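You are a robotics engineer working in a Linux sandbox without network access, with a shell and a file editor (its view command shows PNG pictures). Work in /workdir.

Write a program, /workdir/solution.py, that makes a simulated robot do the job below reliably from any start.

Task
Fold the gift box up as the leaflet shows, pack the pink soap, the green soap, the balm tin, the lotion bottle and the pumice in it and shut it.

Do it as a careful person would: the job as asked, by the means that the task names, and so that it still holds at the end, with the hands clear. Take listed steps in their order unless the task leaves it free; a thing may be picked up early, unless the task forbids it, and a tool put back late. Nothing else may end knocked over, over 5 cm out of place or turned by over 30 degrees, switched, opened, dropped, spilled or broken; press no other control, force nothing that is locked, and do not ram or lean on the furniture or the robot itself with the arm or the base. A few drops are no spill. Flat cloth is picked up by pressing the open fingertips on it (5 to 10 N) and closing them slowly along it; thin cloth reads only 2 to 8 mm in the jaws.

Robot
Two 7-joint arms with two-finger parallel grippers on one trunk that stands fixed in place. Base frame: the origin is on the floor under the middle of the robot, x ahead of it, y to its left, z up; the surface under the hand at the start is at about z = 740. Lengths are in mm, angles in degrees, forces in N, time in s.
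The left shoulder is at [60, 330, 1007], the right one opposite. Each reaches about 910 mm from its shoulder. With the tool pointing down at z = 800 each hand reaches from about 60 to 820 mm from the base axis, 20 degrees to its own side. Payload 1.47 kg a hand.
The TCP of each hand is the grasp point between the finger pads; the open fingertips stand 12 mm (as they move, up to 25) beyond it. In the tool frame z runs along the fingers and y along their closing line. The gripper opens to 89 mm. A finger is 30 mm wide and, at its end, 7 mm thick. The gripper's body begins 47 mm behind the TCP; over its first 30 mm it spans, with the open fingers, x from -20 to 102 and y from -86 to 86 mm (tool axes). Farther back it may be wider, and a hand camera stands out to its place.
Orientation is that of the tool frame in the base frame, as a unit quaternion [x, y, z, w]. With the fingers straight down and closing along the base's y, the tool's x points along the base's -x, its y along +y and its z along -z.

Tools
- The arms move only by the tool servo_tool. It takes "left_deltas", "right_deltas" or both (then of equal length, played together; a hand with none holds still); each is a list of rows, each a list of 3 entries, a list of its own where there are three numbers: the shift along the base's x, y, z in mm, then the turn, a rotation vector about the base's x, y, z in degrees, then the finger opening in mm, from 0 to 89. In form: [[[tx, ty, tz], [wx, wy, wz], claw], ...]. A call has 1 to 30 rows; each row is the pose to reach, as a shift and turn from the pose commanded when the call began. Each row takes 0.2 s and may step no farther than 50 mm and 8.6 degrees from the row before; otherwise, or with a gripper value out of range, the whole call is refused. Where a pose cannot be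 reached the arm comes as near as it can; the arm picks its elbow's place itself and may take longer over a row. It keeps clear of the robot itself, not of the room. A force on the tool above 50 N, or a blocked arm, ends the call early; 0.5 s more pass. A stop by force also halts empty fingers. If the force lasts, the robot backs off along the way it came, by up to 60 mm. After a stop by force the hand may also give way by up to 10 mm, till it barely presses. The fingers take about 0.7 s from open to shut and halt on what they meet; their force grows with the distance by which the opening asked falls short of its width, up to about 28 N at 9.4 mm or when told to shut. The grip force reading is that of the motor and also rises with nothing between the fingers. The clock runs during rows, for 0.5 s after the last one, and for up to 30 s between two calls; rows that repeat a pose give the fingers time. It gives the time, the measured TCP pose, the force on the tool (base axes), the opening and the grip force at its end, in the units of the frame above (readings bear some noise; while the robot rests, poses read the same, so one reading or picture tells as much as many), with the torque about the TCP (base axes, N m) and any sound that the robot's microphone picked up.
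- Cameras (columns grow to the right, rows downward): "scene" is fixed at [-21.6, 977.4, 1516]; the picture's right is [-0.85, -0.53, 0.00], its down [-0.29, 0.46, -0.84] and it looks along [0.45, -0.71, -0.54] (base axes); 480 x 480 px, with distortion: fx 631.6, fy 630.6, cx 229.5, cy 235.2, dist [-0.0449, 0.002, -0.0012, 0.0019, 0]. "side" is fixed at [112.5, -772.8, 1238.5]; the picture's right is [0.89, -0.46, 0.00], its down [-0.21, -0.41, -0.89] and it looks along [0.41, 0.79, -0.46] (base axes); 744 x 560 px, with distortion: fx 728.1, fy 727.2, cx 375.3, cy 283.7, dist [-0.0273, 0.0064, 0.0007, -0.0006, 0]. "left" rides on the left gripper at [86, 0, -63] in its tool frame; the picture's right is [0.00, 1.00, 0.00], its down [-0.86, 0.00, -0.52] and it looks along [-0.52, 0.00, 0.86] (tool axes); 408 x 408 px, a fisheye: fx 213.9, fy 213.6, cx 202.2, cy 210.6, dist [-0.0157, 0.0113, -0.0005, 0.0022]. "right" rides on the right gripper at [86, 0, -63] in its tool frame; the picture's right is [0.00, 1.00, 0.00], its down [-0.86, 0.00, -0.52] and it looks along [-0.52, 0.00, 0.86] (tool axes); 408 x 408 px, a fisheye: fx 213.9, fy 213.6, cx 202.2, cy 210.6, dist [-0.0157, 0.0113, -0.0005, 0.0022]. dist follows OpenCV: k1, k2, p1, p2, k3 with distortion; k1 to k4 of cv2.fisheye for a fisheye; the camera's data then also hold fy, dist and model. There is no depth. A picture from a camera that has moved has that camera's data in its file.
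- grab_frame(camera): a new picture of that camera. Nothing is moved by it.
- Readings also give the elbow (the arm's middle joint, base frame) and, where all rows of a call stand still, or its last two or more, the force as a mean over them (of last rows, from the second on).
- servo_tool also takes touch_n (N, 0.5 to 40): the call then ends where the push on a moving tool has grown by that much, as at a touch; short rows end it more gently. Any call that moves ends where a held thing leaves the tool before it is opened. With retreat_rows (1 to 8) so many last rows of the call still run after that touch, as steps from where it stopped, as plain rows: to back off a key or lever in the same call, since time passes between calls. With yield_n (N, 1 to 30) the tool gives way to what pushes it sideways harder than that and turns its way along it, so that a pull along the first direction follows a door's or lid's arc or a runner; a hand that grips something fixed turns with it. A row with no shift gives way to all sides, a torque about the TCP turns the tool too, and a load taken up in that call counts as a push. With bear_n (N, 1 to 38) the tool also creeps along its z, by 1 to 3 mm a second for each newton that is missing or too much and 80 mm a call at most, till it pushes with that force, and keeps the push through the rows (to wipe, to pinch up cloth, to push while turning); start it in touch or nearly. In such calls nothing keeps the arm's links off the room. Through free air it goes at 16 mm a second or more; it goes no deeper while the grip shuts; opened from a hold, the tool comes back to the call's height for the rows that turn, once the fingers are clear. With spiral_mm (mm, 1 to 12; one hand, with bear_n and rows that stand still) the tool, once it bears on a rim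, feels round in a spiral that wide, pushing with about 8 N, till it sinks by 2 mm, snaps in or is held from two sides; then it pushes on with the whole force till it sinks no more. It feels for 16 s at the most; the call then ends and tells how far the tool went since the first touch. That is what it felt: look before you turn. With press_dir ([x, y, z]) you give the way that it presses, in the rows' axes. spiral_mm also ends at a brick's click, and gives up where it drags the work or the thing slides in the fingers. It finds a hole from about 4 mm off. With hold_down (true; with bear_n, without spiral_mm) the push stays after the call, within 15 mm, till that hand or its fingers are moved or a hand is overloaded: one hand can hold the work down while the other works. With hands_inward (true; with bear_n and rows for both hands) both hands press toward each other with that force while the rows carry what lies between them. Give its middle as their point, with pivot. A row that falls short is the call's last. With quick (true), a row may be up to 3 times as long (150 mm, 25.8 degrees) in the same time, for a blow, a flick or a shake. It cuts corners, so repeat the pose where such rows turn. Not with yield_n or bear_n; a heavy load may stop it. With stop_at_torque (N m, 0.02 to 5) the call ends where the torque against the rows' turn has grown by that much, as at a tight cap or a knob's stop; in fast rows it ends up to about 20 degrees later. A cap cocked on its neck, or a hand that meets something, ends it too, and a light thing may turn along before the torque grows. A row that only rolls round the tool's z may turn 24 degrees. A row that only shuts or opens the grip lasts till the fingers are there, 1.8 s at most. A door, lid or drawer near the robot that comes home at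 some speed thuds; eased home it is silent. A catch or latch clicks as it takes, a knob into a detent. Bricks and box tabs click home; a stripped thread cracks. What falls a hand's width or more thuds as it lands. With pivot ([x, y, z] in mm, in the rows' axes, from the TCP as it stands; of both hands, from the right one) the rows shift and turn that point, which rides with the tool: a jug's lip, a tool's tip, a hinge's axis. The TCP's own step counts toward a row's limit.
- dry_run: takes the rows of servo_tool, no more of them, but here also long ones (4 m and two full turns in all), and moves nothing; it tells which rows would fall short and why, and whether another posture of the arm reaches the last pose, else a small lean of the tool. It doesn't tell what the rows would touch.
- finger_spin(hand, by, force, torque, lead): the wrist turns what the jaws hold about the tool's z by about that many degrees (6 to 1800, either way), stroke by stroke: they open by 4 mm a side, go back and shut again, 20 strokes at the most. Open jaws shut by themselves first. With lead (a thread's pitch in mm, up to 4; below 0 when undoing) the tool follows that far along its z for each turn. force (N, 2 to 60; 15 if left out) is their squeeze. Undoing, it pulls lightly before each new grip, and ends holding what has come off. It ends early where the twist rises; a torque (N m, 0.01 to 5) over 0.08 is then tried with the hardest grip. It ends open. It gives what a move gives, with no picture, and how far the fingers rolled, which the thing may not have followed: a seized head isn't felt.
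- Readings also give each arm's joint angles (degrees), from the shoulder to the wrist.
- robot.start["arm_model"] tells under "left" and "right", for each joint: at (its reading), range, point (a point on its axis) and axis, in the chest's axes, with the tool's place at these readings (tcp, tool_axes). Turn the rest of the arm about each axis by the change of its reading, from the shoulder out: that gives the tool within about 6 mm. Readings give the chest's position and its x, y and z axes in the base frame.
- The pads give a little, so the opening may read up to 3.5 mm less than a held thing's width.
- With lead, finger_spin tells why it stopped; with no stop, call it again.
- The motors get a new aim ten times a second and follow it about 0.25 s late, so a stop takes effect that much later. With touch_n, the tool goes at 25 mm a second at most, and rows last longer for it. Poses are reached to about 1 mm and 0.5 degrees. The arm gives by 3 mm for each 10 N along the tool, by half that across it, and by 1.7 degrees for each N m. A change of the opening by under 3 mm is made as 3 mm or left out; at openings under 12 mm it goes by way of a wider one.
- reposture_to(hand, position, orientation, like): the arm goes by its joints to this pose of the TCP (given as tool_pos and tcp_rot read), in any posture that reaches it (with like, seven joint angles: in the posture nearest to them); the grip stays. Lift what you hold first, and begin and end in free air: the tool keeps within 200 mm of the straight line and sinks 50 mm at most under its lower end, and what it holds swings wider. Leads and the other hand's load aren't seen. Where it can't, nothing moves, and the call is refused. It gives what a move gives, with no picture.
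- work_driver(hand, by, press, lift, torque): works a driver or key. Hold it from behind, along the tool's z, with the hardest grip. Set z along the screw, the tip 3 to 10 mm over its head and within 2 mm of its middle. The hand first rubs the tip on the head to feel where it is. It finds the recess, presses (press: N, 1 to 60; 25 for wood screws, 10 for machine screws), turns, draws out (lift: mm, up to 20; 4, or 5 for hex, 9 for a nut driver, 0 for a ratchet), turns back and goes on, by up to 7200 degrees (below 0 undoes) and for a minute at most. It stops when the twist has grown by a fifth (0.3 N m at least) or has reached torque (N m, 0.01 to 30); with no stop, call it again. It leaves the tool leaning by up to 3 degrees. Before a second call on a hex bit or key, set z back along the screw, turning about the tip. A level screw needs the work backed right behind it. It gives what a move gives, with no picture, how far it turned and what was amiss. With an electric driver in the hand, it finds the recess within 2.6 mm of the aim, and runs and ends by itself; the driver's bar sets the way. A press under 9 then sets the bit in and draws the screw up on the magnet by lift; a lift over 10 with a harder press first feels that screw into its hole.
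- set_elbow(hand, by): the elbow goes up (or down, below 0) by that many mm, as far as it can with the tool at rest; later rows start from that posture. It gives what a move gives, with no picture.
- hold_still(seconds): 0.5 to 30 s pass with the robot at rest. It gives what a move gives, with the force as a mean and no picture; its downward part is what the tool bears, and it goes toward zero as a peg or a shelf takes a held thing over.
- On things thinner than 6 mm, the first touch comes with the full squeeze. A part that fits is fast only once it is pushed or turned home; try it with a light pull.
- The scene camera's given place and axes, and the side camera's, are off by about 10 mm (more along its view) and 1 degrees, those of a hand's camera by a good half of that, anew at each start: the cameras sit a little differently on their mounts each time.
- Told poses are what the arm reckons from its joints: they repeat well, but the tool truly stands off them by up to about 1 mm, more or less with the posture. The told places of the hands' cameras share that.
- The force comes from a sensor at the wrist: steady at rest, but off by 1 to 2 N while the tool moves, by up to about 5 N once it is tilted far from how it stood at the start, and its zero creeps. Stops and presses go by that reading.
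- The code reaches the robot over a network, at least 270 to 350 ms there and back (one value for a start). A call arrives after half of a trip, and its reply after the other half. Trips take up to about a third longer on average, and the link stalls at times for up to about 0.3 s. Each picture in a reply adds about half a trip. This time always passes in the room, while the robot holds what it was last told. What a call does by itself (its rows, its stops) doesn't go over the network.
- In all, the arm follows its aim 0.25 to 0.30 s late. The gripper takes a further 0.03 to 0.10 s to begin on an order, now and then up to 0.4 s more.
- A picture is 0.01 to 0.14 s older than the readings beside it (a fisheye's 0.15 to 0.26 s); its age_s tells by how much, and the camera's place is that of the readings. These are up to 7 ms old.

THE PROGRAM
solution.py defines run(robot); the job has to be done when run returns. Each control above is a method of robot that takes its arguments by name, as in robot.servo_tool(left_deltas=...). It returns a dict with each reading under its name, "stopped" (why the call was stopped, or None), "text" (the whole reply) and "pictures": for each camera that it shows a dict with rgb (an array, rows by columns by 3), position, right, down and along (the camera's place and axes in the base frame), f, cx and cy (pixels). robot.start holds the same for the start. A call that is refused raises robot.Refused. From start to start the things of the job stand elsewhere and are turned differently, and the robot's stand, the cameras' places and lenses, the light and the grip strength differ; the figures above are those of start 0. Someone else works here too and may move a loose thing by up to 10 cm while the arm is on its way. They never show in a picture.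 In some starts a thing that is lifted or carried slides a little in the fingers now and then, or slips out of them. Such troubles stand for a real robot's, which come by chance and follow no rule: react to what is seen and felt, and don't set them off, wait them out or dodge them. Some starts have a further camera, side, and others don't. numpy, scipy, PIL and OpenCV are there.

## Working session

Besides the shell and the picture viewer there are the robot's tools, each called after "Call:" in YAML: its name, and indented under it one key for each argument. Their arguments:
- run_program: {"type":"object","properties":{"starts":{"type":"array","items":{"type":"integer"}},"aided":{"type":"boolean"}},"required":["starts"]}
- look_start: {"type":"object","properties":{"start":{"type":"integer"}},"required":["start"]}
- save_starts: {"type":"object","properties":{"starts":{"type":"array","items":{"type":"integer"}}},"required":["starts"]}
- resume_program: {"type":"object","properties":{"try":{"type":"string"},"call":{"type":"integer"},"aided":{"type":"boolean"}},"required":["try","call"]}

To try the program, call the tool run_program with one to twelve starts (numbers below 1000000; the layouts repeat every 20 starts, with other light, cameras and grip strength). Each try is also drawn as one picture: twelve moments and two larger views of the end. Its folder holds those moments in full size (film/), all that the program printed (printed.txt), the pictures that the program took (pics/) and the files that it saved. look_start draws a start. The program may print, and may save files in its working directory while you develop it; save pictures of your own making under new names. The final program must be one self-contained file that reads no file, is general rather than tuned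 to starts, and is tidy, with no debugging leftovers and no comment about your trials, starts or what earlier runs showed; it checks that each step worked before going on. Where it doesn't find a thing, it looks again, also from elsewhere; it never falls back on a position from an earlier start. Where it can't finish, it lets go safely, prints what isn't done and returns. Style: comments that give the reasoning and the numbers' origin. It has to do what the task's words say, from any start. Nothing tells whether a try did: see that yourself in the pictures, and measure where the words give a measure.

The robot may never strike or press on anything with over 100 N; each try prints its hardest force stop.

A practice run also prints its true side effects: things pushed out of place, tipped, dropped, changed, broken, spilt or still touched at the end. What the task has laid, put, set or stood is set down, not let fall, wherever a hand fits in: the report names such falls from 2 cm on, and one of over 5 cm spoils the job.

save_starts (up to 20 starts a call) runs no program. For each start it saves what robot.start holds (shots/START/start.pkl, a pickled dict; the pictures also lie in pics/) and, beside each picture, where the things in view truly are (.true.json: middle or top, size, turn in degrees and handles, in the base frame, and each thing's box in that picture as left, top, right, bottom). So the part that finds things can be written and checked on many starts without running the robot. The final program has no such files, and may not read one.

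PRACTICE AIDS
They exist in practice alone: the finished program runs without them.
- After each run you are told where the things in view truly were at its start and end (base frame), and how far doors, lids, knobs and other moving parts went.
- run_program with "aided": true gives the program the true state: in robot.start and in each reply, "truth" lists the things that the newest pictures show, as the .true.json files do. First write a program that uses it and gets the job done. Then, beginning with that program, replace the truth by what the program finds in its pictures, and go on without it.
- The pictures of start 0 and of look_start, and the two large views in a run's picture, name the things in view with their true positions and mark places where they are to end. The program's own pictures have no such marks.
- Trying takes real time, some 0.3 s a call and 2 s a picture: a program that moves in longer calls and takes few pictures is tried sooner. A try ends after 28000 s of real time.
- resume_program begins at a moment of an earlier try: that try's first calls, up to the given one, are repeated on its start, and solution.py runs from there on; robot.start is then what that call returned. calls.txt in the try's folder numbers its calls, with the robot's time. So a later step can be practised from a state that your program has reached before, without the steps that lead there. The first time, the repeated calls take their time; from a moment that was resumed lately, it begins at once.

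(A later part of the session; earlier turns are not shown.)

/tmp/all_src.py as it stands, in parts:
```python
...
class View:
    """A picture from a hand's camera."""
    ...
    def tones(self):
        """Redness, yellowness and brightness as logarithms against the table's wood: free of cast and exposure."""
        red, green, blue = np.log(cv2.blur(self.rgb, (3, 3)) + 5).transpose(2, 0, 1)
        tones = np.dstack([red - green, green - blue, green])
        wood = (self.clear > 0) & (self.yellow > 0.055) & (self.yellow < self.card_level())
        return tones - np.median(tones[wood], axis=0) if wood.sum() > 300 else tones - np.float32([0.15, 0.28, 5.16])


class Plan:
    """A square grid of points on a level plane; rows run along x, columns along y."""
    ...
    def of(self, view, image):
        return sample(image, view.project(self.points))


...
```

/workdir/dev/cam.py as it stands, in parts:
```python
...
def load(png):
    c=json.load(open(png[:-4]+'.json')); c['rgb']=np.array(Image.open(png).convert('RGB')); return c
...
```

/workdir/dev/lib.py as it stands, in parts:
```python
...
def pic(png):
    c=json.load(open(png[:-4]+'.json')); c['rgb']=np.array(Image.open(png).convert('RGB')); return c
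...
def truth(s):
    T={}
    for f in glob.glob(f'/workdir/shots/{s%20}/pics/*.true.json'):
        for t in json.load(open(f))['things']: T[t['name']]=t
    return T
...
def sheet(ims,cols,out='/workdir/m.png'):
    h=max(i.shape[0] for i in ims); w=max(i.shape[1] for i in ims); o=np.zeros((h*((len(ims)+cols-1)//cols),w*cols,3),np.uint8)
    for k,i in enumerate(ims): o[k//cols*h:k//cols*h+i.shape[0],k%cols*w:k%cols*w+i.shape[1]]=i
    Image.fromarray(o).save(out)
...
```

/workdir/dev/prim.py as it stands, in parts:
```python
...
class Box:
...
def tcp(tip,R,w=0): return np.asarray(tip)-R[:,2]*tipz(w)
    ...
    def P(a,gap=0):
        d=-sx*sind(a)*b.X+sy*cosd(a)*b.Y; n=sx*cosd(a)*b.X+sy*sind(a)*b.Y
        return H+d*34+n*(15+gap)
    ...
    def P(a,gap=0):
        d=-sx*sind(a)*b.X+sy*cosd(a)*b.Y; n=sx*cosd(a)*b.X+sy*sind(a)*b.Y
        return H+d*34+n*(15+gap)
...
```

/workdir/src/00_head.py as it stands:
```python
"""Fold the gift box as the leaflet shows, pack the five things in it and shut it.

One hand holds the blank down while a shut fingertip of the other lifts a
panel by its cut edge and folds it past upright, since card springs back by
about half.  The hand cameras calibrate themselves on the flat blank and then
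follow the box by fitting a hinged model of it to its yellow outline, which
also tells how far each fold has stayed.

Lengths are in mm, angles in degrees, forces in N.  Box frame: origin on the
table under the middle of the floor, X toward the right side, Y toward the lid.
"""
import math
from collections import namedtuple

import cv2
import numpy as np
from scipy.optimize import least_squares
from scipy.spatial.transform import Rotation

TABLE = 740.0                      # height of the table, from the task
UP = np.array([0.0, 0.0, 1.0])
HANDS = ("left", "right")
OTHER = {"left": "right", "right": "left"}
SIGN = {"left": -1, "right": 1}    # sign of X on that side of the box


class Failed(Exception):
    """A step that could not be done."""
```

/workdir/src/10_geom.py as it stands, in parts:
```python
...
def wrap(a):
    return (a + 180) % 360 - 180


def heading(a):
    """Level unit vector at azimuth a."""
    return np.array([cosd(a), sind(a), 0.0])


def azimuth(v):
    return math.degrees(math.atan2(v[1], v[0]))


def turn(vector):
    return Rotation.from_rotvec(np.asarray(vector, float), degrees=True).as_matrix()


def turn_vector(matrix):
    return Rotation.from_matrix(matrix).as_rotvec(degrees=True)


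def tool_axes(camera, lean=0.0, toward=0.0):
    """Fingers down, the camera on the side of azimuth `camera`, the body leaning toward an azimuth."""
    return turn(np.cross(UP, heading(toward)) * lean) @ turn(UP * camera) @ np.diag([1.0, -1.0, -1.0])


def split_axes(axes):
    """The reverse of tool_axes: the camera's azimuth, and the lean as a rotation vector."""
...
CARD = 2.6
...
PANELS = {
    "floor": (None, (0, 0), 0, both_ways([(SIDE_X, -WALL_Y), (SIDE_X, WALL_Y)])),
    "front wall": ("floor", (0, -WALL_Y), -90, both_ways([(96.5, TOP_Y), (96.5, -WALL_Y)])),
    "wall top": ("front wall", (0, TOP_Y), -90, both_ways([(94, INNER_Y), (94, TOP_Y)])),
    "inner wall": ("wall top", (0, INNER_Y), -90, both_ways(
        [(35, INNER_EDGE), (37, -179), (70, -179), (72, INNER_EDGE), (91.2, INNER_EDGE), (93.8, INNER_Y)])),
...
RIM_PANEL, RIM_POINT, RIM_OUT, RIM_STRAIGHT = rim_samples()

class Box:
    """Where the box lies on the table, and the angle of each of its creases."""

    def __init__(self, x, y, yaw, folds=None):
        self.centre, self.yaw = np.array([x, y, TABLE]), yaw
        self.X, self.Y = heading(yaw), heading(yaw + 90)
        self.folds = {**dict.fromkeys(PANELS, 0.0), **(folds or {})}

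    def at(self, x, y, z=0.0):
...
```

```bash
cd /workdir; cat runs/042_start0/printed.txt | cut -c1-170; sed -n 1,20p runs/020_start0/printed.txt | cut -c1-170
```

```text
  [7] in tip [-110.2  173.1  112.5] F [-3.4 -0.5  0.9] bw=39.1 l=0.2 lf=99.6 llw=81.8 rlw=89.7 lbe=90.5 rbe=89.8 ls=89.8 rs=89.3 [363.0, 171.0, 741.0] 0
  [7] in tip [110.8 174.1 111.6] F [ 5.5  1.1 -0.5] bw=39.1 l=0.2 lf=99.6 llw=81.8 rlw=89.7 lbe=90.5 rbe=89.8 ls=89.8 rs=89.3 [363.0, 171.0, 741.0] 0
  [8] squeeze tip [-107.9  172.8  112.7] F [-4.1 -0.8  0.8] bw=39.0 l=0.2 lf=99.6 llw=88.1 rlw=93.7 lbe=90.5 rbe=89.8 ls=89.8 rs=89.3 [363.0, 172.0, 742.0] 0
  [8] squeeze tip [108.8 174.7 111.8] F [ 5.7  1.  -0.3] bw=39.0 l=0.2 lf=99.6 llw=88.1 rlw=93.7 lbe=90.5 rbe=89.8 ls=89.8 rs=89.3 [363.0, 172.0, 742.0] 0
  [10] drag tip [-107.7  242.9  111.7] F [-3.5 -1.   0.1] bw=38.6 l=0.1 lf=99.6 llw=92.0 rlw=92.6 lbe=90.5 rbe=89.8 ls=89.8 rs=89.3 [431.0, 174.0, 742.0] 0
  [10] drag tip [107.6 244.  111.2] F [ 4.8  0.9 -0.3] bw=38.6 l=0.1 lf=99.6 llw=92.0 rlw=92.6 lbe=90.5 rbe=89.8 ls=89.8 rs=89.3 [431.0, 174.0, 742.0] 0
  [12] bw 55 tip [-107.9  137.   135.2] F [-3.7  0.7 -0.7] bw=54.1 l=0.9 lf=99.6 llw=93.0 rlw=92.0 lbe=90.5 rbe=89.8 ls=89.8 rs=89.3 [431.0, 174.0, 741.0] 0
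  [12] bw 55 tip [106.9 138.2 135.6] F [4.6 0.  0.1] bw=54.1 l=0.9 lf=99.6 llw=93.0 rlw=92.0 lbe=90.5 rbe=89.8 ls=89.8 rs=89.3 [431.0, 174.0, 741.0] 0
  [13] bw 70 tip [-107.2  100.1  146.9] F [-3.4  0.2 -1.1] bw=66.3 l=3.1 lf=99.6 llw=93.8 rlw=91.5 lbe=90.5 rbe=89.8 ls=89.8 rs=89.3 [428.0, 173.0, 742.0] 0
  [13] bw 70 tip [107.3 101.4 147.7] F [4.4 1.  0.2] bw=66.3 l=3.1 lf=99.6 llw=93.8 rlw=91.5 lbe=90.5 rbe=89.8 ls=89.8 rs=89.3 [428.0, 173.0, 742.0] 0
  [14] bw 80 tip [-107.    73.6  149.9] F [-3.5  0.4  0.4] bw=74.1 l=5.6 lf=99.6 llw=94.7 rlw=91.0 lbe=90.5 rbe=89.8 ls=89.8 rs=89.3 [427.0, 173.0, 741.0] 0
  [14] bw 80 tip [107.3  74.7 150.7] F [4.5 0.6 1.3] bw=74.1 l=5.6 lf=99.6 llw=94.7 rlw=91.0 lbe=90.5 rbe=89.8 ls=89.8 rs=89.3 [427.0, 173.0, 741.0] 0
  [15] bw 90 tip [-106.8   47.7  148. ] F [-4.   0.3  0.5] bw=81.9 l=8.2 lf=99.6 llw=95.5 rlw=92.1 lbe=90.5 rbe=89.8 ls=89.8 rs=89.3 [426.0, 173.0, 741.0] 0
  [15] bw 90 tip [106.7  48.4 149. ] F [5.1 0.7 0.9] bw=81.9 l=8.2 lf=99.6 llw=95.5 rlw=92.1 lbe=90.5 rbe=89.8 ls=89.8 rs=89.3 [426.0, 173.0, 741.0] 0
  [18] lid 10 tip [-106.6   27.3  142.1] F [-3.9  0.2  0.8] bw=87.4 l=11.6 lf=99.6 llw=96.2 rlw=92.6 lbe=90.5 rbe=89.8 ls=89.7 rs=89.2 [426.0, 173.0, 741.0] 0
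  [18] lid 10 tip [106.4  28.4 143.3] F [5.1 0.3 1.5] bw=87.4 l=11.6 lf=99.6 llw=96.2 rlw=92.6 lbe=90.5 rbe=89.8 ls=89.7 rs=89.2 [426.0, 173.0, 741.0] 0
  [19] lid 20 tip [-106.2    8.3  132.8] F [-2.9  0.7  0.3] bw=87.4 l=18.2 lf=99.6 llw=96.5 rlw=91.8 lbe=90.5 rbe=90.1 ls=89.7 rs=89.2 [425.0, 173.0, 741.0] 0
  [19] lid 20 tip [107.    9.2 133.7] F [4.1 1.4 0.3] bw=87.4 l=18.2 lf=99.6 llw=96.5 rlw=91.8 lbe=90.5 rbe=90.1 ls=89.7 rs=89.2 [425.0, 173.0, 741.0] 0
  [20] lid 30 tip [-106.5   -9.1  121.4] F [-3.2  0.7 -0.1] bw=87.4 l=28.2 lf=99.6 llw=96.6 rlw=92.2 lbe=90.5 rbe=90.1 ls=89.7 rs=89.2 [423.0, 173.0, 741.0] 0
  [20] lid 30 tip [106.3  -7.9 122.3] F [4.4 1.  0.6] bw=87.4 l=28.2 lf=99.6 llw=96.6 rlw=92.2 lbe=90.5 rbe=90.1 ls=89.7 rs=89.2 [423.0, 173.0, 741.0] 0
  [23] lid 40 tip [-106.5  -23.9  107.7] F [-2.7  0.2  0.1] bw=87.4 l=38.3 lf=99.6 llw=96.5 rlw=91.9 lbe=90.5 rbe=90.1 ls=89.7 rs=89.2 [420.0, 173.0, 741.0] 0
  [23] lid 40 tip [106.7 -23.2 108.1] F [4.1 2.  0.1] bw=87.4 l=38.3 lf=99.6 llw=96.5 rlw=91.9 lbe=90.5 rbe=90.1 ls=89.7 rs=89.2 [420.0, 173.0, 741.0] 0
  [24] lid 50 tip [-106.4  -36.4   92. ] F [-2.5 -0.2  0.4] bw=87.4 l=48.0 lf=99.6 llw=96.4 rlw=93.2 lbe=90.5 rbe=90.1 ls=89.7 rs=89.2 [417.0, 173.0, 741.0] 0
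  [24] lid 50 tip [106.1 -35.2  93. ] F [4.4 1.5 1.1] bw=87.4 l=48.0 lf=99.6 llw=96.4 rlw=93.2 lbe=90.5 rbe=90.1 ls=89.7 rs=89.2 [417.0, 173.0, 741.0] 0
  [25] lid 62 tip [-106.6  -47.9   71.6] F [-2.4  0.6 -0.4] bw=87.4 l=59.7 lf=99.6 llw=96.2 rlw=93.0 lbe=90.5 rbe=90.1 ls=89.7 rs=89.2 [414.0, 173.0, 741.0] 0
  [25] lid 62 tip [106.  -47.1  72.8] F [3.7 1.1 1.1] bw=87.4 l=59.7 lf=99.6 llw=96.2 rlw=93.0 lbe=90.5 rbe=90.1 ls=89.7 rs=89.2 [414.0, 173.0, 741.0] 0
  [28] loose tip [-111.3  -27.    71.2] F [ 0.4 -0.1 -0.2] bw=87.4 l=59.6 lf=99.6 llw=87.5 rlw=87.0 lbe=90.5 rbe=90.1 ls=89.7 rs=89.2 [414.0, 172.0, 741.0] 0
  [28] loose tip [111.2 -27.2  71.4] F [ 0.8  0.8 -0.3] bw=87.4 l=59.6 lf=99.6 llw=87.5 rlw=87.0 lbe=90.5 rbe=90.1 ls=89.7 rs=89.2 [414.0, 172.0, 741.0] 0
  [29] off tip [-139.9  -26.5   71.3] F [ 0.5  0.  -0.3] bw=87.4 l=59.6 lf=99.6 llw=87.5 rlw=87.0 lbe=90.5 rbe=90.1 ls=89.7 rs=89.2 [414.0, 172.0, 741.0] 0
  [29] off tip [139.5 -26.6  71.6] F [ 0.6  0.4 -0.5] bw=87.4 l=59.6 lf=99.6 llw=87.5 rlw=87.0 lbe=90.5 rbe=90.1 ls=89.7 rs=89.2 [414.0, 172.0, 741.0] 0
  [32] later tip [-139.6  -26.5   71.4] F [ 0.4  0.  -0.4] bw=87.4 l=59.6 lf=99.6 llw=87.5 rlw=87.0 lbe=90.5 rbe=90.1 ls=89.7 rs=89.2 [414.0, 172.0, 741.0] 0
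  [37] lid 65 tip [-10.  -15.7 100.7] F [-0.2  1.6  1.1] bw=90.5 l=64.1 lf=99.6 llw=87.5 rlw=87.1 lbe=90.5 rbe=90.1 ls=89.7 rs=89.2 [413.0, 172.0, 741.0] 0
  [38] lid 78 tip [ -9.6 -24.6  75.9] F [1.5 0.9 1.3] bw=90.5 l=77.4 lf=99.6 llw=87.6 rlw=87.4 lbe=90.5 rbe=90.1 ls=89.6 rs=89.2 [413.0, 172.0, 741.0] 0
  [39] lid 86 tip [ -9.4 -26.8  59.3] F [0.3 0.8 1. ] bw=90.5 l=85.7 lf=99.6 llw=87.7 rlw=87.5 lbe=90.5 rbe=90.1 ls=89.6 rs=89.2 [413.0, 172.0, 741.0] 0
  [40] lid 91 tip [ -9.4 -27.3  50.5] F [ 0.2 -0.6  3.1] bw=90.5 l=90.2 lf=99.6 llw=87.8 rlw=87.5 lbe=90.5 rbe=90.1 ls=89.6 rs=89.2 [413.0, 172.0, 741.0] 0
  [42] later tip [-10.1 -27.4 149.3] F [0.4 0.4 0. ] bw=90.5 l=90.3 lf=99.6 llw=87.8 rlw=87.7 lbe=90.5 rbe=90.1 ls=89.6 rs=89.2 [413.0, 172.0, 741.0] 0
  [44] later tip [-10.  -27.4 149.3] F [ 0.4  0.1 -0.5] bw=90.5 l=90.3 lf=99.6 llw=87.8 rlw=87.7 lbe=90.5 rbe=90.1 ls=89.6 rs=89.2 [413.0, 172.0, 741.0] 0
  [46] later tip [-10.  -27.4 149.3] F [ 0.5  0.1 -0.4] bw=90.5 l=90.3 lf=99.6 llw=87.8 rlw=87.7 lbe=90.5 rbe=90.1 ls=89.6 rs=89.2 [413.0, 172.0, 741.0] 0
  [3] table  r  55.1 z  0.80 Fn   0.0 Fz  -0.2 Ft   0.0 ang 0.2 [436.0, 160.0, 741.0] 137.4
  [4] edge   r  48.3 z  0.70 Fn  13.8 Fz   5.4 Ft  -2.3 ang 0.1 [436.0, 160.0, 741.0] 139.4
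  [5] up 3   r  47.5 z  1.20 Fn  11.4 Fz  -0.1 Ft  -3.4 ang 0.5 [437.0, 160.0, 741.0] 140.9
  [6] up 8   r  47.0 z  5.00 Fn  10.9 Fz  -1.0 Ft  -2.9 ang 5.2 [437.0, 160.0, 741.0] 142.3
  [7] up 13  r  46.4 z  9.10 Fn  10.3 Fz  -1.7 Ft  -1.3 ang 9.9 [437.0, 159.0, 741.0] 143.8
  [8] up 18  r  45.7 z 12.30 Fn  12.0 Fz  -1.7 Ft  -1.8 ang 13.9 [437.0, 159.0, 741.0] 145.2
  [9] up 24  r  44.0 z 16.90 Fn  12.8 Fz  -0.5 Ft   0.1 ang 19.7 [437.0, 159.0, 741.0] 146.6
  [10] up 32  r  40.8 z 24.10 Fn  12.5 Fz   1.7 Ft   1.4 ang 28.9 [437.0, 159.0, 741.0] 148.1
  [11] up 45  r  34.1 z 33.80 Fn  13.9 Fz   6.8 Ft   1.5 ang 43.3 [438.0, 159.0, 741.0] 149.5
  [12] over   r -20.7 z 28.80 Fn   4.0 Fz   1.4 Ft  -0.8 ang 128.0 [438.0, 159.0, 741.0] 152.3
  [14] let go r  24.9 z 24.70 Fn  -0.0 Fz   0.0 Ft   0.1 ang 76.0 [438.0, 159.0, 741.0] 166.2
     {'right side': 77.8, 'right back ear': 70.7, 'right front ear': 70.7, 'left side': 76.0} [438.0, 159.0, 741.0] -58.0 0
[16] ear left t 173.2 p [362.8 194.4 777.6] err [1.4 0.2 0. ] F [-0.4, -1.1, -0.1] w 0.0 22.3 
     {'right side': 77.8, 'right back ear': 70.7, 'right front ear': 70.7, 'left side': 71.9, 'left front ear': 157.2} [438.0, 159.0, 741.0] -58.0 0
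    let go {'right side': 77.8, 'right back ear': 70.7, 'right front ear': 70.7, 'left side': 71.6, 'left front ear': 81.5} [438.0, 159.0, 741.0] -58.0 0
[19] ear left t 182.7 p [441.1 243.3 776.9] err [ 1.1 -0.  -0.7] F [0.4, -0.6, 0.1] w 0.0 22.1 
     {'right side': 77.8, 'right back ear': 70.7, 'right front ear': 70.7, 'left side': 73.3, 'left back ear': 154.6, 'left front ear': 81.5} [438.0, 159.0, 741.0] -58.0 
    let go {'right side': 77.8, 'right back ear': 70.7, 'right front ear': 70.7, 'left side': 72.5, 'left back ear': 79.9, 'left front ear': 81.5} [438.0, 159.0, 741.0] -
     {'right side': 77.8, 'right back ear': 70.7, 'right front ear': 70.6, 'left side': 72.5, 'left back ear': 79.8, 'left front ear': 81.4} [436.0, 157.0, 742.0] -58.0 0
```

```bash
cd /workdir; for r in 021 022 023 020; do echo "== $r"; sed -n '/^def run/,$p' runs/${r}_start0/solution.py | cut -c1-220; done; python3 - <<'E'
import pickle
s=pickle.load(open('shots/0/start.pkl','rb')); print([k for k in s]); print(s['text'][:600])
E
```

```text
== 021
def run(robot):
    g=Rig(robot); g.look('side'); b=truebox(g); h='right'
    hold(g,'left',b,0,48,90,30,90)
    travel(g,h,b.at(0,-198,100),b.ori(-90)); g.look('right'); print(list(g.T))
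    b=truebox(g)
    fold_flap(g,h,b,(0,-74.4),-90,101.6,90,part='front wall',rr=0.82,back=False,push=9,slow=(2,5,10,15,22,32,45)); g.angles()
    g.look('side'); g.look('scene'); g.look('right')
    R=b.ori(-90)
    def log(tag):
        F=g.F(h); print(f'  [{g.n}] {tag} tip',b.local(tip(g,h)),'F',np.array([F@b.X,F@b.Y,F[2]]),{k:g.T[k]['now'] for k in ['front wall','wall top','inner wall','left side','right side','left front ear','right front ear
    log('up')
    d=38
    for f in range(10,91,10):
        g.go(h,tcp(b.at(0,-74.4+d*sind(f)-1.3*cosd(f)-15,48.5+d*cosd(f)+1.3*sind(f)),R),R,step=3); log(f)
    g.look('side'); g.look('scene'); g.look('right')
== 022
def run(robot):
    g=Rig(robot); h='right'; g.look('right'); b=truebox(g)
    fold_flap(g,h,b,(0,-121.6),-90,54.4,135,part='front wall,wall top,inner wall',push=12); 
    g.look('scene'); g.look('right')
    b=truebox(g)
    fold_flap(g,h,b,(0,-74.4),-90,48.5,90,part='front wall,wall top,inner wall',push=12,back=False)
    state(g,b,h,'up',FRONT)
    g.look('side'); g.look('scene'); g.look('right')
== 023
def run(robot):
    g=Rig(robot); h='right'; g.look('right'); b=truebox(g)
    fold_flap(g,h,b,(0,-74.4),-90,55.5,90,part='front wall,wall top,inner wall',push=12,back=False,near=True,rr=0.62)
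    state(g,b,h,'up',FRONT)
    g.look('side'); g.look('scene'); g.look('right')
== 020
def run(robot):
    g=Rig(robot); g.look('side'); b=truebox(g); h='left'
    fold_flap(g,h,b,(-96.5,0),180,47.8,130,10,part='left side')
    fold_ear(g,'left',b,-1,-1,155)
    fold_ear(g,'left',b,-1,1,155)
    travel(g,'left',b.at(-170,0,130),b.ori(180))
    release(g,'right')
    g.look('side');g.angles()
['stopped', 'text', 'time', 'left_tool_pos', 'left_tcp_rot', 'left_contact_force', 'left_torque', 'left_width', 'left_gripper_force', 'left_joint angles', 'left_elbow', 'right_tool_pos', 'right_tcp_rot', 'right_contact_force', 'right_torque', 'right_width', 'right_gripper_force', 'right_joint angles', 'right_elbow', 'chest position', 'chest axes', 'pictures', 'arm_model']
time: 0.0
left_tool_pos: [456.5, 77.0, 999.6]
left_tcp_rot: [0.0, 1.0, 0.0, -0.001]
left_contact_force: [0.0, 0.0, 0.0]
left_torque: [0.0, 0.0, 0.0]
left_width: 88.8
left_gripper_force: 0.0
left_joint angles: [28.5, -1.0, 3.9, 112.7, 0.1, 68.4, -147.5]
left_elbow: [100.1, 304.1, 1300.9]
right_tool_pos: [420.9, -328.3, 1042.6]
right_tcp_rot: [0.0, 1.0, 0.0, -0.001]
right_contact_force: [0.0, 0.0, 0.0]
right_torque: [0.0, 0.0, 0.0]
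right_width: 88.8
right_gripper_force: 0.1
right_joint angles: [-65.0, -39.7, 48.3, 125.2, 28.6, 84.6, 152.8]
right_elbow: [28.2, -168.0, 1254.9]
chest position: [-0.
```

```bash
cd /workdir; python3 - <<'E'
import re
p='src/10_geom.py'; s=open(p).read()
old=s[s.index("class Box:"):]
new='''@lru_cache(maxsize=64)
def panel_frames(angles):
    """For each panel, the rotation and the shift in the box frame that take it from flat to folded."""
    frames = {None: (np.eye(3), np.zeros(3))}
    for (name, (parent, crease, out, _)), angle in zip(PANELS.items(), angles):
        axes, shift = frames[parent]
        folded = axes @ turn(heading(out - 90) * angle)
        frames[name] = (folded, shift + (axes - folded) @ [*crease, CARD / 2])
    return np.array([frames[name][0] for name in PANELS]), np.array([frames[name][1] for name in PANELS])


class Box:
    """Where the box lies on the table, and the angle of each of its creases."""

    def __init__(self, x, y, yaw, folds=None):
        self.centre, self.yaw = np.array([x, y, TABLE]), yaw
        self.X, self.Y = heading(yaw), heading(yaw + 90)
        self.basis = np.array([self.X, self.Y, UP]).T
        self.folds = {**dict.fromkeys(PANELS, 0.0), **(folds or {})}

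    def at(self, x, y, z=0.0):
        return self.centre + self.basis @ [x, y, z]

    def local(self, point):
        return (point - self.centre) @ self.basis

    def toward(self, angle):
        return heading(self.yaw + angle)

    def moved(self, x, y, yaw):
        return Box(x, y, yaw, self.folds)

    def folded(self, folds):
        return Box(*self.centre[:2], self.yaw, {**self.folds, **folds})

    def frames(self):
        axes, shift = panel_frames(tuple(self.folds.values()))
        return self.basis @ axes, self.centre + shift @ self.basis.T

    def place(self, panel=RIM_PANEL, flat=RIM_POINT):
        """Where points of the flat blank are now; by default all the rim samples."""
        axes, shift = self.frames()
        return np.einsum("nij,nj->ni", axes[panel], flat) + shift[panel]


'''
s=s.replace(old,new)
s=s.replace('''def azimuth(v):''','''def unit(v):
    return v / np.linalg.norm(v)


def azimuth(v):''')
s=s.replace("turn(np.cross(UP, heading(toward)) * lean)","turn(heading(toward + 90) * lean)")
open(p,'w').write(s)
p='src/00_head.py'; s=open(p).read()
s=s.replace("from collections import namedtuple\n","from collections import namedtuple\nfrom functools import lru_cache\n")
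s=s.replace('''class Failed(Exception):
    """A step that could not be done."""
''','''class Upset(Exception):
    """A move went otherwise than planned: the hands must come up and look before anything is tried again."""


class Failed(Exception):
    """The job cannot be finished."""
''')
open(p,'w').write(s)
E
cat > src/30_arms.py <<'E'
# ---------------------------------------------------------------- moving the arms

SHOULDER = {"left": np.array([60.0, 330.0, 1007.0]), "right": np.array([60.0, -330.0, 1007.0])}
# From the arm model: the two long links, and how far the wrist joint sits behind and beside the TCP.
UPPER_ARM, FOREARM, WRIST_BEHIND, WRIST_BESIDE = 297.7, 351.2, 247.0, 76.0
HALF_FINGER = 15.0
# Balls (x, y, z in the tool frame, and radius) that cover the gripper's body and its camera.
BODY_BALLS = [(0, s * y, z, r) for s in (-1, 1) for y, z, r in ((32, -72, 30), (26, -110, 36), (15, -145, 42))] + [
    (0, 0, -180, 42), (0, 0, -215, 42), (-45, 0, -115, 28), (94, 0, -77, 27), (60, 0, -100, 10)]

Pose = namedtuple("Pose", "tcp axes width")


def tip_length(width):
    """How far the fingertips stand beyond the TCP; they swing on an arc as they open."""
    return np.interp(width, [0, 30, 45, 60, 75, 89], [23.6, 24.3, 23.8, 22.4, 19.3, 14.4])


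def tip_pose(tip, axes, width=0.0):
    return Pose(tip - axes[:, 2] * tip_length(width), axes, width)


def shifted(pose, by):
    return pose._replace(tcp=pose.tcp + by)


def lifted(pose, height):
    """The pose with its fingertips at least `height` above the table."""
    return shifted(pose, UP * max(0.0, TABLE + height - pose.tcp[2] - pose.axes[2, 2] * tip_length(pose.width)))


class Arm:
    """How an arm stands at a pose, with its elbow where it was read or else up."""

    def __init__(self, hand, pose, elbow=None):
        shoulder, along = SHOULDER[hand], pose.axes[:, 2]
        wrist = neck = pose.tcp - WRIST_BEHIND * along
        for _ in range(2):
            span = np.linalg.norm(wrist - shoulder)
            out = (wrist - shoulder) / span
            bend = np.clip((UPPER_ARM ** 2 + span ** 2 - FOREARM ** 2) / (2 * UPPER_ARM * span), -1, 1)
            self.elbow = elbow if elbow is not None else shoulder + UPPER_ARM * (
                out * bend + unit(UP - out * out[2]) * math.sqrt(1 - bend ** 2))
            ahead = unit(neck - self.elbow - along * ((neck - self.elbow) @ along))
            wrist = neck - WRIST_BESIDE * ahead
        span = np.linalg.norm(wrist - shoulder)
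        # Reach to spare, short of a straight elbow and of one folded so far that the wrist meets the shoulder.
        self.spare = min(UPPER_ARM + FOREARM - 12 - span, span - 170)
        # The last joint is at zero when the camera points away from the elbow.
        self.roll = math.degrees(math.atan2(ahead @ pose.axes[:, 1], ahead @ pose.axes[:, 0]))
        self.azimuth = azimuth(wrist - shoulder)

        half = pose.width / 2
        gripper = np.array([(0, s * y, z, r) for s in (-1, 1) for y, z, r in (
            (half + 3, 12, 16), (half + 5, -15, 17), (32 + 0.76 * half, -45, 20))] + BODY_BALLS, float)
        gripper[:, :3] = pose.tcp + gripper[:, :3] @ pose.axes.T
        across = np.cross(along, ahead)
        self.balls = np.vstack([gripper, [[*(wrist + k * across), 52] for k in (-45, 0, 45)],
                                [[*(wrist + (self.elbow - wrist) * k / 5), 58] for k in range(1, 6)]])

    def gap(self, other):
        apart = np.linalg.norm(self.balls[:, None, :3] - other.balls[:, :3], axis=2)
        return (apart - self.balls[:, None, 3] - other.balls[:, 3]).min()

    def clearance(self, room):
        return (room.clearance(self.balls[:, :3]) - self.balls[:, 3]).min()


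class Rig:
    """The two arms: keeps the pose that each was last told, and cuts ways into rows."""

    def __init__(self, robot):
        self.robot, self.reading = robot, robot.start
        self.aim = {hand: self.measured(hand, min(89.0, robot.start[hand + "_width"])) for hand in HANDS}
        self.room = self.holder = None
        self.heard = ""

    def read(self, hand, name):
        return np.array(self.reading[f"{hand}_{name}"], float)

    def measured(self, hand, width):
        return Pose(self.read(hand, "tool_pos"), Rotation.from_quat(self.read(hand, "tcp_rot")).as_matrix(), width)

    def take_over(self, hand):
        """After a stop, a press or a shortfall, rows count from the measured pose."""
        self.aim[hand] = self.measured(hand, self.aim[hand].width)

    def tip(self, hand):
        pose = self.measured(hand, self.aim[hand].width)
        return pose.tcp + pose.axes[:, 2] * tip_length(pose.width)

    def force(self, hand):
        return self.read(hand, "contact_force")

    def arm(self, hand):
        return Arm(hand, self.aim[hand], self.read(hand, "elbow"))

    def rows(self, hand, way, step=40, angle=8):
        """Poses through `way`, turning the camera round the side on which the last joint stays in range."""
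        rows, start = [], self.aim[hand]
        roll = -SIGN[hand] * self.read(hand, "joint angles")[6]
        for goal in way:
            (camera, lean), (goal_camera, goal_lean) = split_axes(start.axes), split_axes(goal.axes)
            spin = wrap(goal_camera - camera)
            roll += spin - wrap(Arm(hand, goal).azimuth - Arm(hand, start).azimuth)
            if abs(roll) > 180 and abs(spin) > 20:
                spin, roll = spin - math.copysign(360, roll), wrap(roll)
            count = math.ceil(max(1, np.linalg.norm(goal.tcp - start.tcp) / step,
                                  math.hypot(spin, 1.1 * np.linalg.norm(goal_lean - lean)) / angle))
            rows += [Pose(start.tcp + (goal.tcp - start.tcp) * share,
                          turn(lean + (goal_lean - lean) * share) @ tool_axes(camera + spin * share), goal.width)
                     for share in np.arange(1, count + 1) / count]
            start = goal
        return rows

    def play(self, ways, step=40, angle=8, **options):
        """Move one hand or both through their ways.  Returns whether a touch ended the move."""
        rows = {hand: self.rows(hand, way, step, angle) for hand, way in ways.items()}
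        length = max(map(len, rows.values()))
        rows = {hand: poses + poses[-1:] * (length - len(poses)) for hand, poses in rows.items()}
        size = 20 if length > 20 and "bear_n" not in options else 30     # 20 rows never add up to a half turn
        for first in range(0, length, size):
            self.reading = self.robot.servo_tool(**options, **{
                hand + "_deltas": [[(pose.tcp - self.aim[hand].tcp).tolist(),
                                    turn_vector(pose.axes @ self.aim[hand].axes.T).tolist(), float(pose.width)]
                                   for pose in poses[first:first + size]] for hand, poses in rows.items()})
            text, stopped = self.reading["text"], self.reading["stopped"]
            self.heard += " ".join(line for line in text.splitlines() if line.startswith("heard"))
            short = "out of reach" in text
            for hand, poses in rows.items():
                self.aim[hand] = poses[first:first + size][-1]
                if stopped or short or "bear_n" in options:
                    self.take_over(hand)
            if stopped and "touch_n" in options:
                return True
            if stopped or short:
                raise Upset(stopped or "a pose was out of reach")
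        return False

    def go(self, hand, *way, **options):
        return self.play({hand: way}, **options)

    def shift(self, hand, by, **options):
        return self.go(hand, shifted(self.aim[hand], by), **options)

    def grip(self, hand, width):
        self.go(hand, self.aim[hand]._replace(width=width))

    def bear(self, hand, force, direction, rows=8, **options):
        self.go(hand, *[self.aim[hand]] * rows, bear_n=force, press_dir=direction.tolist(), **options)

    def wait(self, seconds):
        self.reading = self.robot.hold_still(seconds=seconds)

    def rise(self, hand, height):
        """Straight up, which also ends a hold; the robot then counts rows from where it has come to."""
        self.take_over(hand)
        self.go(hand, shifted(self.aim[hand], UP * 8), lifted(shifted(self.aim[hand], UP * 8), height))
        self.take_over(hand)
        if self.holder == hand:
            self.holder = None

    def spare_along(self, hand, way):
        """The least room, in mm, that the arm has on this way: from the other arm, the things and its limits."""
        other, spare = self.arm(OTHER[hand]), []
        for pose in self.rows(hand, way):
            arm = Arm(hand, pose)
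            spare += [arm.gap(other), arm.spare + 20] + ([arm.clearance(self.room) + 15] if self.room else [])
        return min(spare)

    def parking(self, hand):
        """Out on the hand's own side, where the other arm never comes."""
        return tip_pose(np.array([380, -SIGN[hand] * 520, TABLE + 230]), tool_axes(-SIGN[hand] * 90))

    def travel(self, hand, goal, height):
        """Up, across with the fingertips at `height` or above, and down to `goal`; round the other arm."""
        first, last = lifted(self.aim[hand], height), lifted(goal, height)
        aside = lifted(self.parking(hand), height)._replace(width=first.width)
        detours = [[], [first._replace(axes=last.axes)], [last._replace(axes=first.axes)],
                   [aside._replace(axes=first.axes), aside._replace(axes=last.axes)]]
        # The last rows are short, so that the arm does not swing past the goal.
        down = [shifted(goal, UP * above) for above in (42, 20, 7) if goal.tcp[2] + above < last.tcp[2]] + [goal]
        best = (-np.inf, None)
        for detour in detours:
            way = [first, *detour, last, *down]
            best = max(best, (self.spare_along(hand, way), way), key=lambda pair: pair[0])
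            if best[0] > 15:
                break
            if self.holder is None and self.make_way(OTHER[hand], height):
                return self.travel(hand, goal, height)
        if best[0] < -5:
            raise Upset(f"no clear way for the {hand} hand")
        return self.go(hand, *best[1])

    def make_way(self, hand, height):
        """Take a free hand out to its parking place without turning it.  Returns whether it had to move."""
        pose, place = self.aim[hand], self.parking(hand).tcp
        if np.linalg.norm(pose.tcp[:2] - place[:2]) < 30:
            return False
        camera = split_axes(pose.axes)[0]
        roll = -SIGN[hand] * self.read(hand, "joint angles")[6]
        swing = wrap(azimuth(place - SHOULDER[hand]) - Arm(hand, pose).azimuth)
        camera += np.clip(roll - swing, -150, 150) - (roll - swing)
        self.go(hand, lifted(pose, height), lifted(Pose(place, tool_axes(camera), pose.width), height))
        return True

    def jump(self, hand, goal):
        """Go by the joints, through free air, into the posture with the elbow up that Arm reckons with."""
        arm, side = Arm(hand, goal), -SIGN[hand]
        like = [-side * arm.azimuth, 20, 0, 90, 0, 70, side * arm.roll]
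        try:
            self.reading = self.robot.reposture_to(hand=hand, position=goal.tcp.tolist(), like=like,
                                                   orientation=Rotation.from_matrix(goal.axes).as_quat().tolist())
            self.take_over(hand)
        except self.robot.Refused:
            self.go(hand, goal._replace(width=self.aim[hand].width))

    def straighten(self, hand):
        """The arm picks its elbow's place itself; where that has wandered off, bring it back up."""
        if np.linalg.norm(self.read(hand, "elbow") - Arm(hand, self.aim[hand]).elbow) > 110:
            self.make_way(hand, 230)
            self.jump(hand, self.parking(hand))


E
cat > dev/t_arm.py <<'E'
exec(open('/workdir/dev/lib.py').read())
import pickle,re
for s in range(0,20,3):
    st=pickle.load(open(f'/workdir/shots/{s}/start.pkl','rb'))
    class R: start=st
    g=Rig(R)
    for h in HANDS:
        a=Arm(h,g.aim[h]); b=g.arm(h)
        print(s,h,'elbow off',np.linalg.norm(a.elbow-g.read(h,'elbow')).round(),'roll',round(a.roll),round(b.roll),-SIGN[h]*g.read(h,'joint angles')[6],'spare',round(a.spare))
t=time.time()
for i in range(200): Arm('left',g.aim['left'])
print((time.time()-t)/200)
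E
python3 dev/t_arm.py; grep -h "^left\|^right" runs/043_start{1,12}/printed.txt | cut -c1-200
```

```text
0 left elbow off 0.0 roll -147 -148 -147.5 spare 175
0 right elbow off 171.0 roll 180 -158 -152.8 spare 232
3 left elbow off 27.0 roll -159 -155 -154.5 spare 222
3 right elbow off 100.0 roll 156 143 139.5 spare 190
6 left elbow off 24.0 roll -158 -155 -154.2 spare 197
6 right elbow off 167.0 roll 169 147 141.8 spare 217
9 left elbow off 4.0 roll -139 -140 -139.9 spare 175
9 right elbow off 148.0 roll 180 161 154.6 spare 175
12 left elbow off 23.0 roll -158 -154 -153.8 spare 198
12 right elbow off 11.0 roll -135 -133 -133.1 spare 179
15 left elbow off 47.0 roll -166 -160 -158.1 spare 228
15 right elbow off 75.0 roll 154 144 141.5 spare 216
18 left elbow off 16.0 roll -155 -153 -152.4 spare 186
18 right elbow off 111.0 roll 158 143 139.3 spare 232
0.00020249247550964357
right 6.5 [ 399.6 -330.  1020.3] [0.3, -27.2, -0.2, 134.0, -0.1, 73.1, 90.0] [-27.1, -331.0, 1292.2]
left 9.5 [ 380.4  203.8 1020.1] [37.4, -27.0, -13.1, 133.1, -6.4, 73.3, -152.4] [-2.0, 392.0, 1290.9]
left 15.5 [ 510.4  233.4 1019.7] [12.9, -3.2, -0.8, 111.8, -0.2, 71.5, 12.1] [94.9, 323.0, 1301.9]
left 20.6 [ 430.9  313.6 1000.6] [0.6, -20.4, 1.8, 131.7, 0.6, 68.4, 92.1] [7.0, 329.0, 1300.0]
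left 26.4 [ 399.8  560.2 1000.5] [-12.5, -13.5, -19.8, 124.8, -4.9, 67.8, 60.1] [36.0, 342.7, 1303.2]
right 31.2 [431.4  73.2 999.4] [20.8, 16.3, 30.8, 93.5, -8.4, 72.7, 143.1] [167.9, -259.9, 1275.9]
right 36.3 [ 560.4   83.1 1019.2] [22.6, 44.3, 35.7, 50.0, -24.0, 91.7, 49.4] [265.1, -210.9, 1187.2]
right 44.3 [ 360.6  103.5 1019.8] [-8.5, 33.6, 83.2, 94.5, -33.4, 82.4, -91.7] [232.8, -302.8, 1247.9]
right 48.3 [ 438.9 -122.   929.7] [-65.0, 31.4, 102.2, 126.8, -34.2, 64.8, -65.0] [167.2, -438.1, 1263.0]
right 51.9 [526.1 -86.3 849.7] [-30.1, 39.6, 67.2, 110.7, -43.1, 59.8, -67.4] [259.0, -390.0, 1220.1]
right 54.9 [526.5 -85.3 800.1] [-26.8, 44.3, 62.1, 111.7, -48.9, 55.4, -64.2] [279.0, -389.0, 1200.0]
right 3.3 [ 400.3 -330.5 1019.4] [-1.3, -26.8, 1.1, 133.8, 0.5, 73.2, 89.6] [-24.9, -326.8, 1292.0]
left 6.5 [ 354.1  279.2 1019.8] [33.1, -38.0, -17.9, 139.7, -11.2, 77.1, -158.8] [-48.9, 421.1, 1269.1]
left 12.2 [ 484.6  309.2 1020.2] [4.2, -10.3, -1.3, 119.2, -0.2, 70.9, 3.1] [58.9, 331.1, 1304.9]
left 17.3 [ 404.2  389.6 1000.2] [-12.1, -24.6, 2.0, 135.2, 0.8, 69.5, 79.1] [-12.0, 313.1, 1295.1]
left 20.7 [399.8 559.7 999.7] [-20.3, -12.8, -12.6, 124.7, -3.1, 67.9, 58.2] [41.9, 335.9, 1304.1]
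right 25.6 [ 404.5  149.  1000.3] [28.4, 26.6, 34.5, 80.7, -15.0, 77.3, 153.4] [194.9, -222.9, 1249.8]
right 31.5 [ 558.8  119.5 1020.5] [40.6, 57.1, 6.6, 21.5, -5.3, 101.4, 43.3] [264.0, -147.0, 1122.1]
right 39.6 [ 360.3  179.3 1020.7] [35.5, 26.3, 32.7, 77.2, -14.1, 80.4, -102.0] [181.8, -208.0, 1250.0]
right 43.9 [ 562.6 -113.8  930.4] [9.0, 17.2, 16.1, 101.8, -5.4, 62.0, -93.0] [191.2, -293.9, 1272.2]
right 48.5 [ 679.7 -224.5  851.2] [10.4, 37.5, -1.1, 83.4, 0.9, 59.4, -24.0] [276.0, -291.0, 1208.0]
right 51.4 [ 679.9 -224.9  801. ] [10.3, 41.5, -0.9, 85.4, 0.9, 53.4, -24.1] [290.0, -289.0, 1192.1]
```

```bash
cd /workdir; cat > dev/t_lot.py <<'E'
exec(open('/workdir/dev/lib.py').read())
import pickle
cal=pickle.load(open('/workdir/dev/cal.pkl','rb')); ims=[]
for s in cal:
    T=truth(s); fr=sorted(glob.glob(f'/workdir/runs/043_start{s}/pics/*_right.png'))
    for i in (1,5):
        v=View('right',pic(fr[i]),cal[s]['right']); o=[]
        for name in ('lotion bottle','pumice','balm tin'):
            q=T[name]; P=Plan(q['centre'],55,1.0,27); t=P.of(v,v.tones()); ims.append(cv2.resize(P.of(v,v.rgb).astype(np.uint8),None,fx=1.2,fy=1.2))
            d=heading(q['yaw'])[:2]
            g=lambda k:cv2.getRectSubPix(np.ascontiguousarray(t),(7,7),tuple(map(float,(55+k*d)[::-1]))).mean((0,1))
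            o.append(f"{name[:3]} mid {np.median(t[43:67,43:67].reshape(-1,3),0)} ends {g(-31)[2]:.2f} {g(31)[2]:.2f} {g(-38)[2]:.2f} {g(38)[2]:.2f}")
        print(s,i,' | '.join(o[:2]))
sheet(ims,12)
E
python3 dev/t_lot.py
```

```text
1 1 lot mid [-0.15 -0.24  0.31] ends 0.35 -0.70 0.14 -0.95 | pum mid [-0.15 -0.24  0.12] ends -0.06 -0.36 -0.25 -0.49
1 5 lot mid [-0.14 -0.24  0.19] ends 0.30 -0.95 0.06 -0.61 | pum mid [-0.14 -0.24  0.03] ends -0.24 -0.40 -0.58 -0.44
2 1 lot mid [-0.14 -0.25  0.22] ends 0.27 -0.85 -0.19 -0.86 | pum mid [-0.13 -0.25  0.08] ends -0.29 -0.24 -0.39 -0.49
2 5 lot mid [-0.14 -0.25  0.22] ends 0.25 -1.03 -0.09 -1.19 | pum mid [-0.13 -0.25  0.05] ends -0.25 -0.36 -0.38 -0.60
4 1 lot mid [-0.12 -0.24  0.15] ends 0.19 -0.85 -0.26 -0.87 | pum mid [-0.1  -0.21 -0.01] ends -0.40 -0.20 -0.48 -0.51
4 5 lot mid [-0.14 -0.28  0.21] ends 0.29 -0.87 -0.12 -0.66 | pum mid [-0.12 -0.24  0.06] ends -0.49 -0.30 -0.65 -0.45
5 1 lot mid [-0.12 -0.22  0.2 ] ends 0.25 -0.67 -0.06 -0.44 | pum mid [-0.1  -0.2   0.09] ends -0.18 -0.14 -0.33 -0.31
5 5 lot mid [-0.12 -0.24  0.12] ends 0.15 -0.88 -0.18 -0.74 | pum mid [-0.08 -0.2  -0.21] ends -0.30 -0.52 -0.48 -0.56
9 1 lot mid [-0.13 -0.24  0.16] ends 0.25 -0.96 -0.01 -1.33 | pum mid [-0.11 -0.22 -0.04] ends -0.32 -0.56 -0.58 -0.61
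9 5 lot mid [-0.14 -0.26  0.24] ends 0.34 -0.89 0.06 -0.62 | pum mid [-0.12 -0.24  0.06] ends -0.21 -0.36 -0.66 -0.38
12 1 lot mid [-0.14 -0.25  0.2 ] ends 0.24 -1.07 0.02 -1.51 | pum mid [-0.12 -0.21  0.01] ends -0.30 -0.31 -0.45 -0.85
12 5 lot mid [-0.15 -0.28  0.2 ] ends 0.28 -0.90 -0.27 -0.76 | pum mid [-0.12 -0.24  0.01] ends -0.36 -0.31 -0.47 -0.48
13 1 lot mid [-0.11 -0.2   0.16] ends 0.19 -0.92 0.04 -1.27 | pum mid [-0.11 -0.21  0.07] ends -0.19 -0.11 -0.31 -0.44
13 5 lot mid [-0.11 -0.2   0.14] ends 0.22 -0.82 -0.25 -0.57 | pum mid [-0.11 -0.21  0.05] ends -0.33 -0.14 -0.42 -0.37
16 1 lot mid [-0.19 -0.28  0.53] ends 0.47 -0.69 -0.03 -0.48 | pum mid [-0.17 -0.23  0.07] ends -0.15 -0.32 -0.37 -0.43
16 5 lot mid [-0.18 -0.25  0.27] ends 0.38 -0.80 -0.24 -0.75 | pum mid [-0.17 -0.24  0.03] ends -0.20 -0.33 -0.33 -0.48
```

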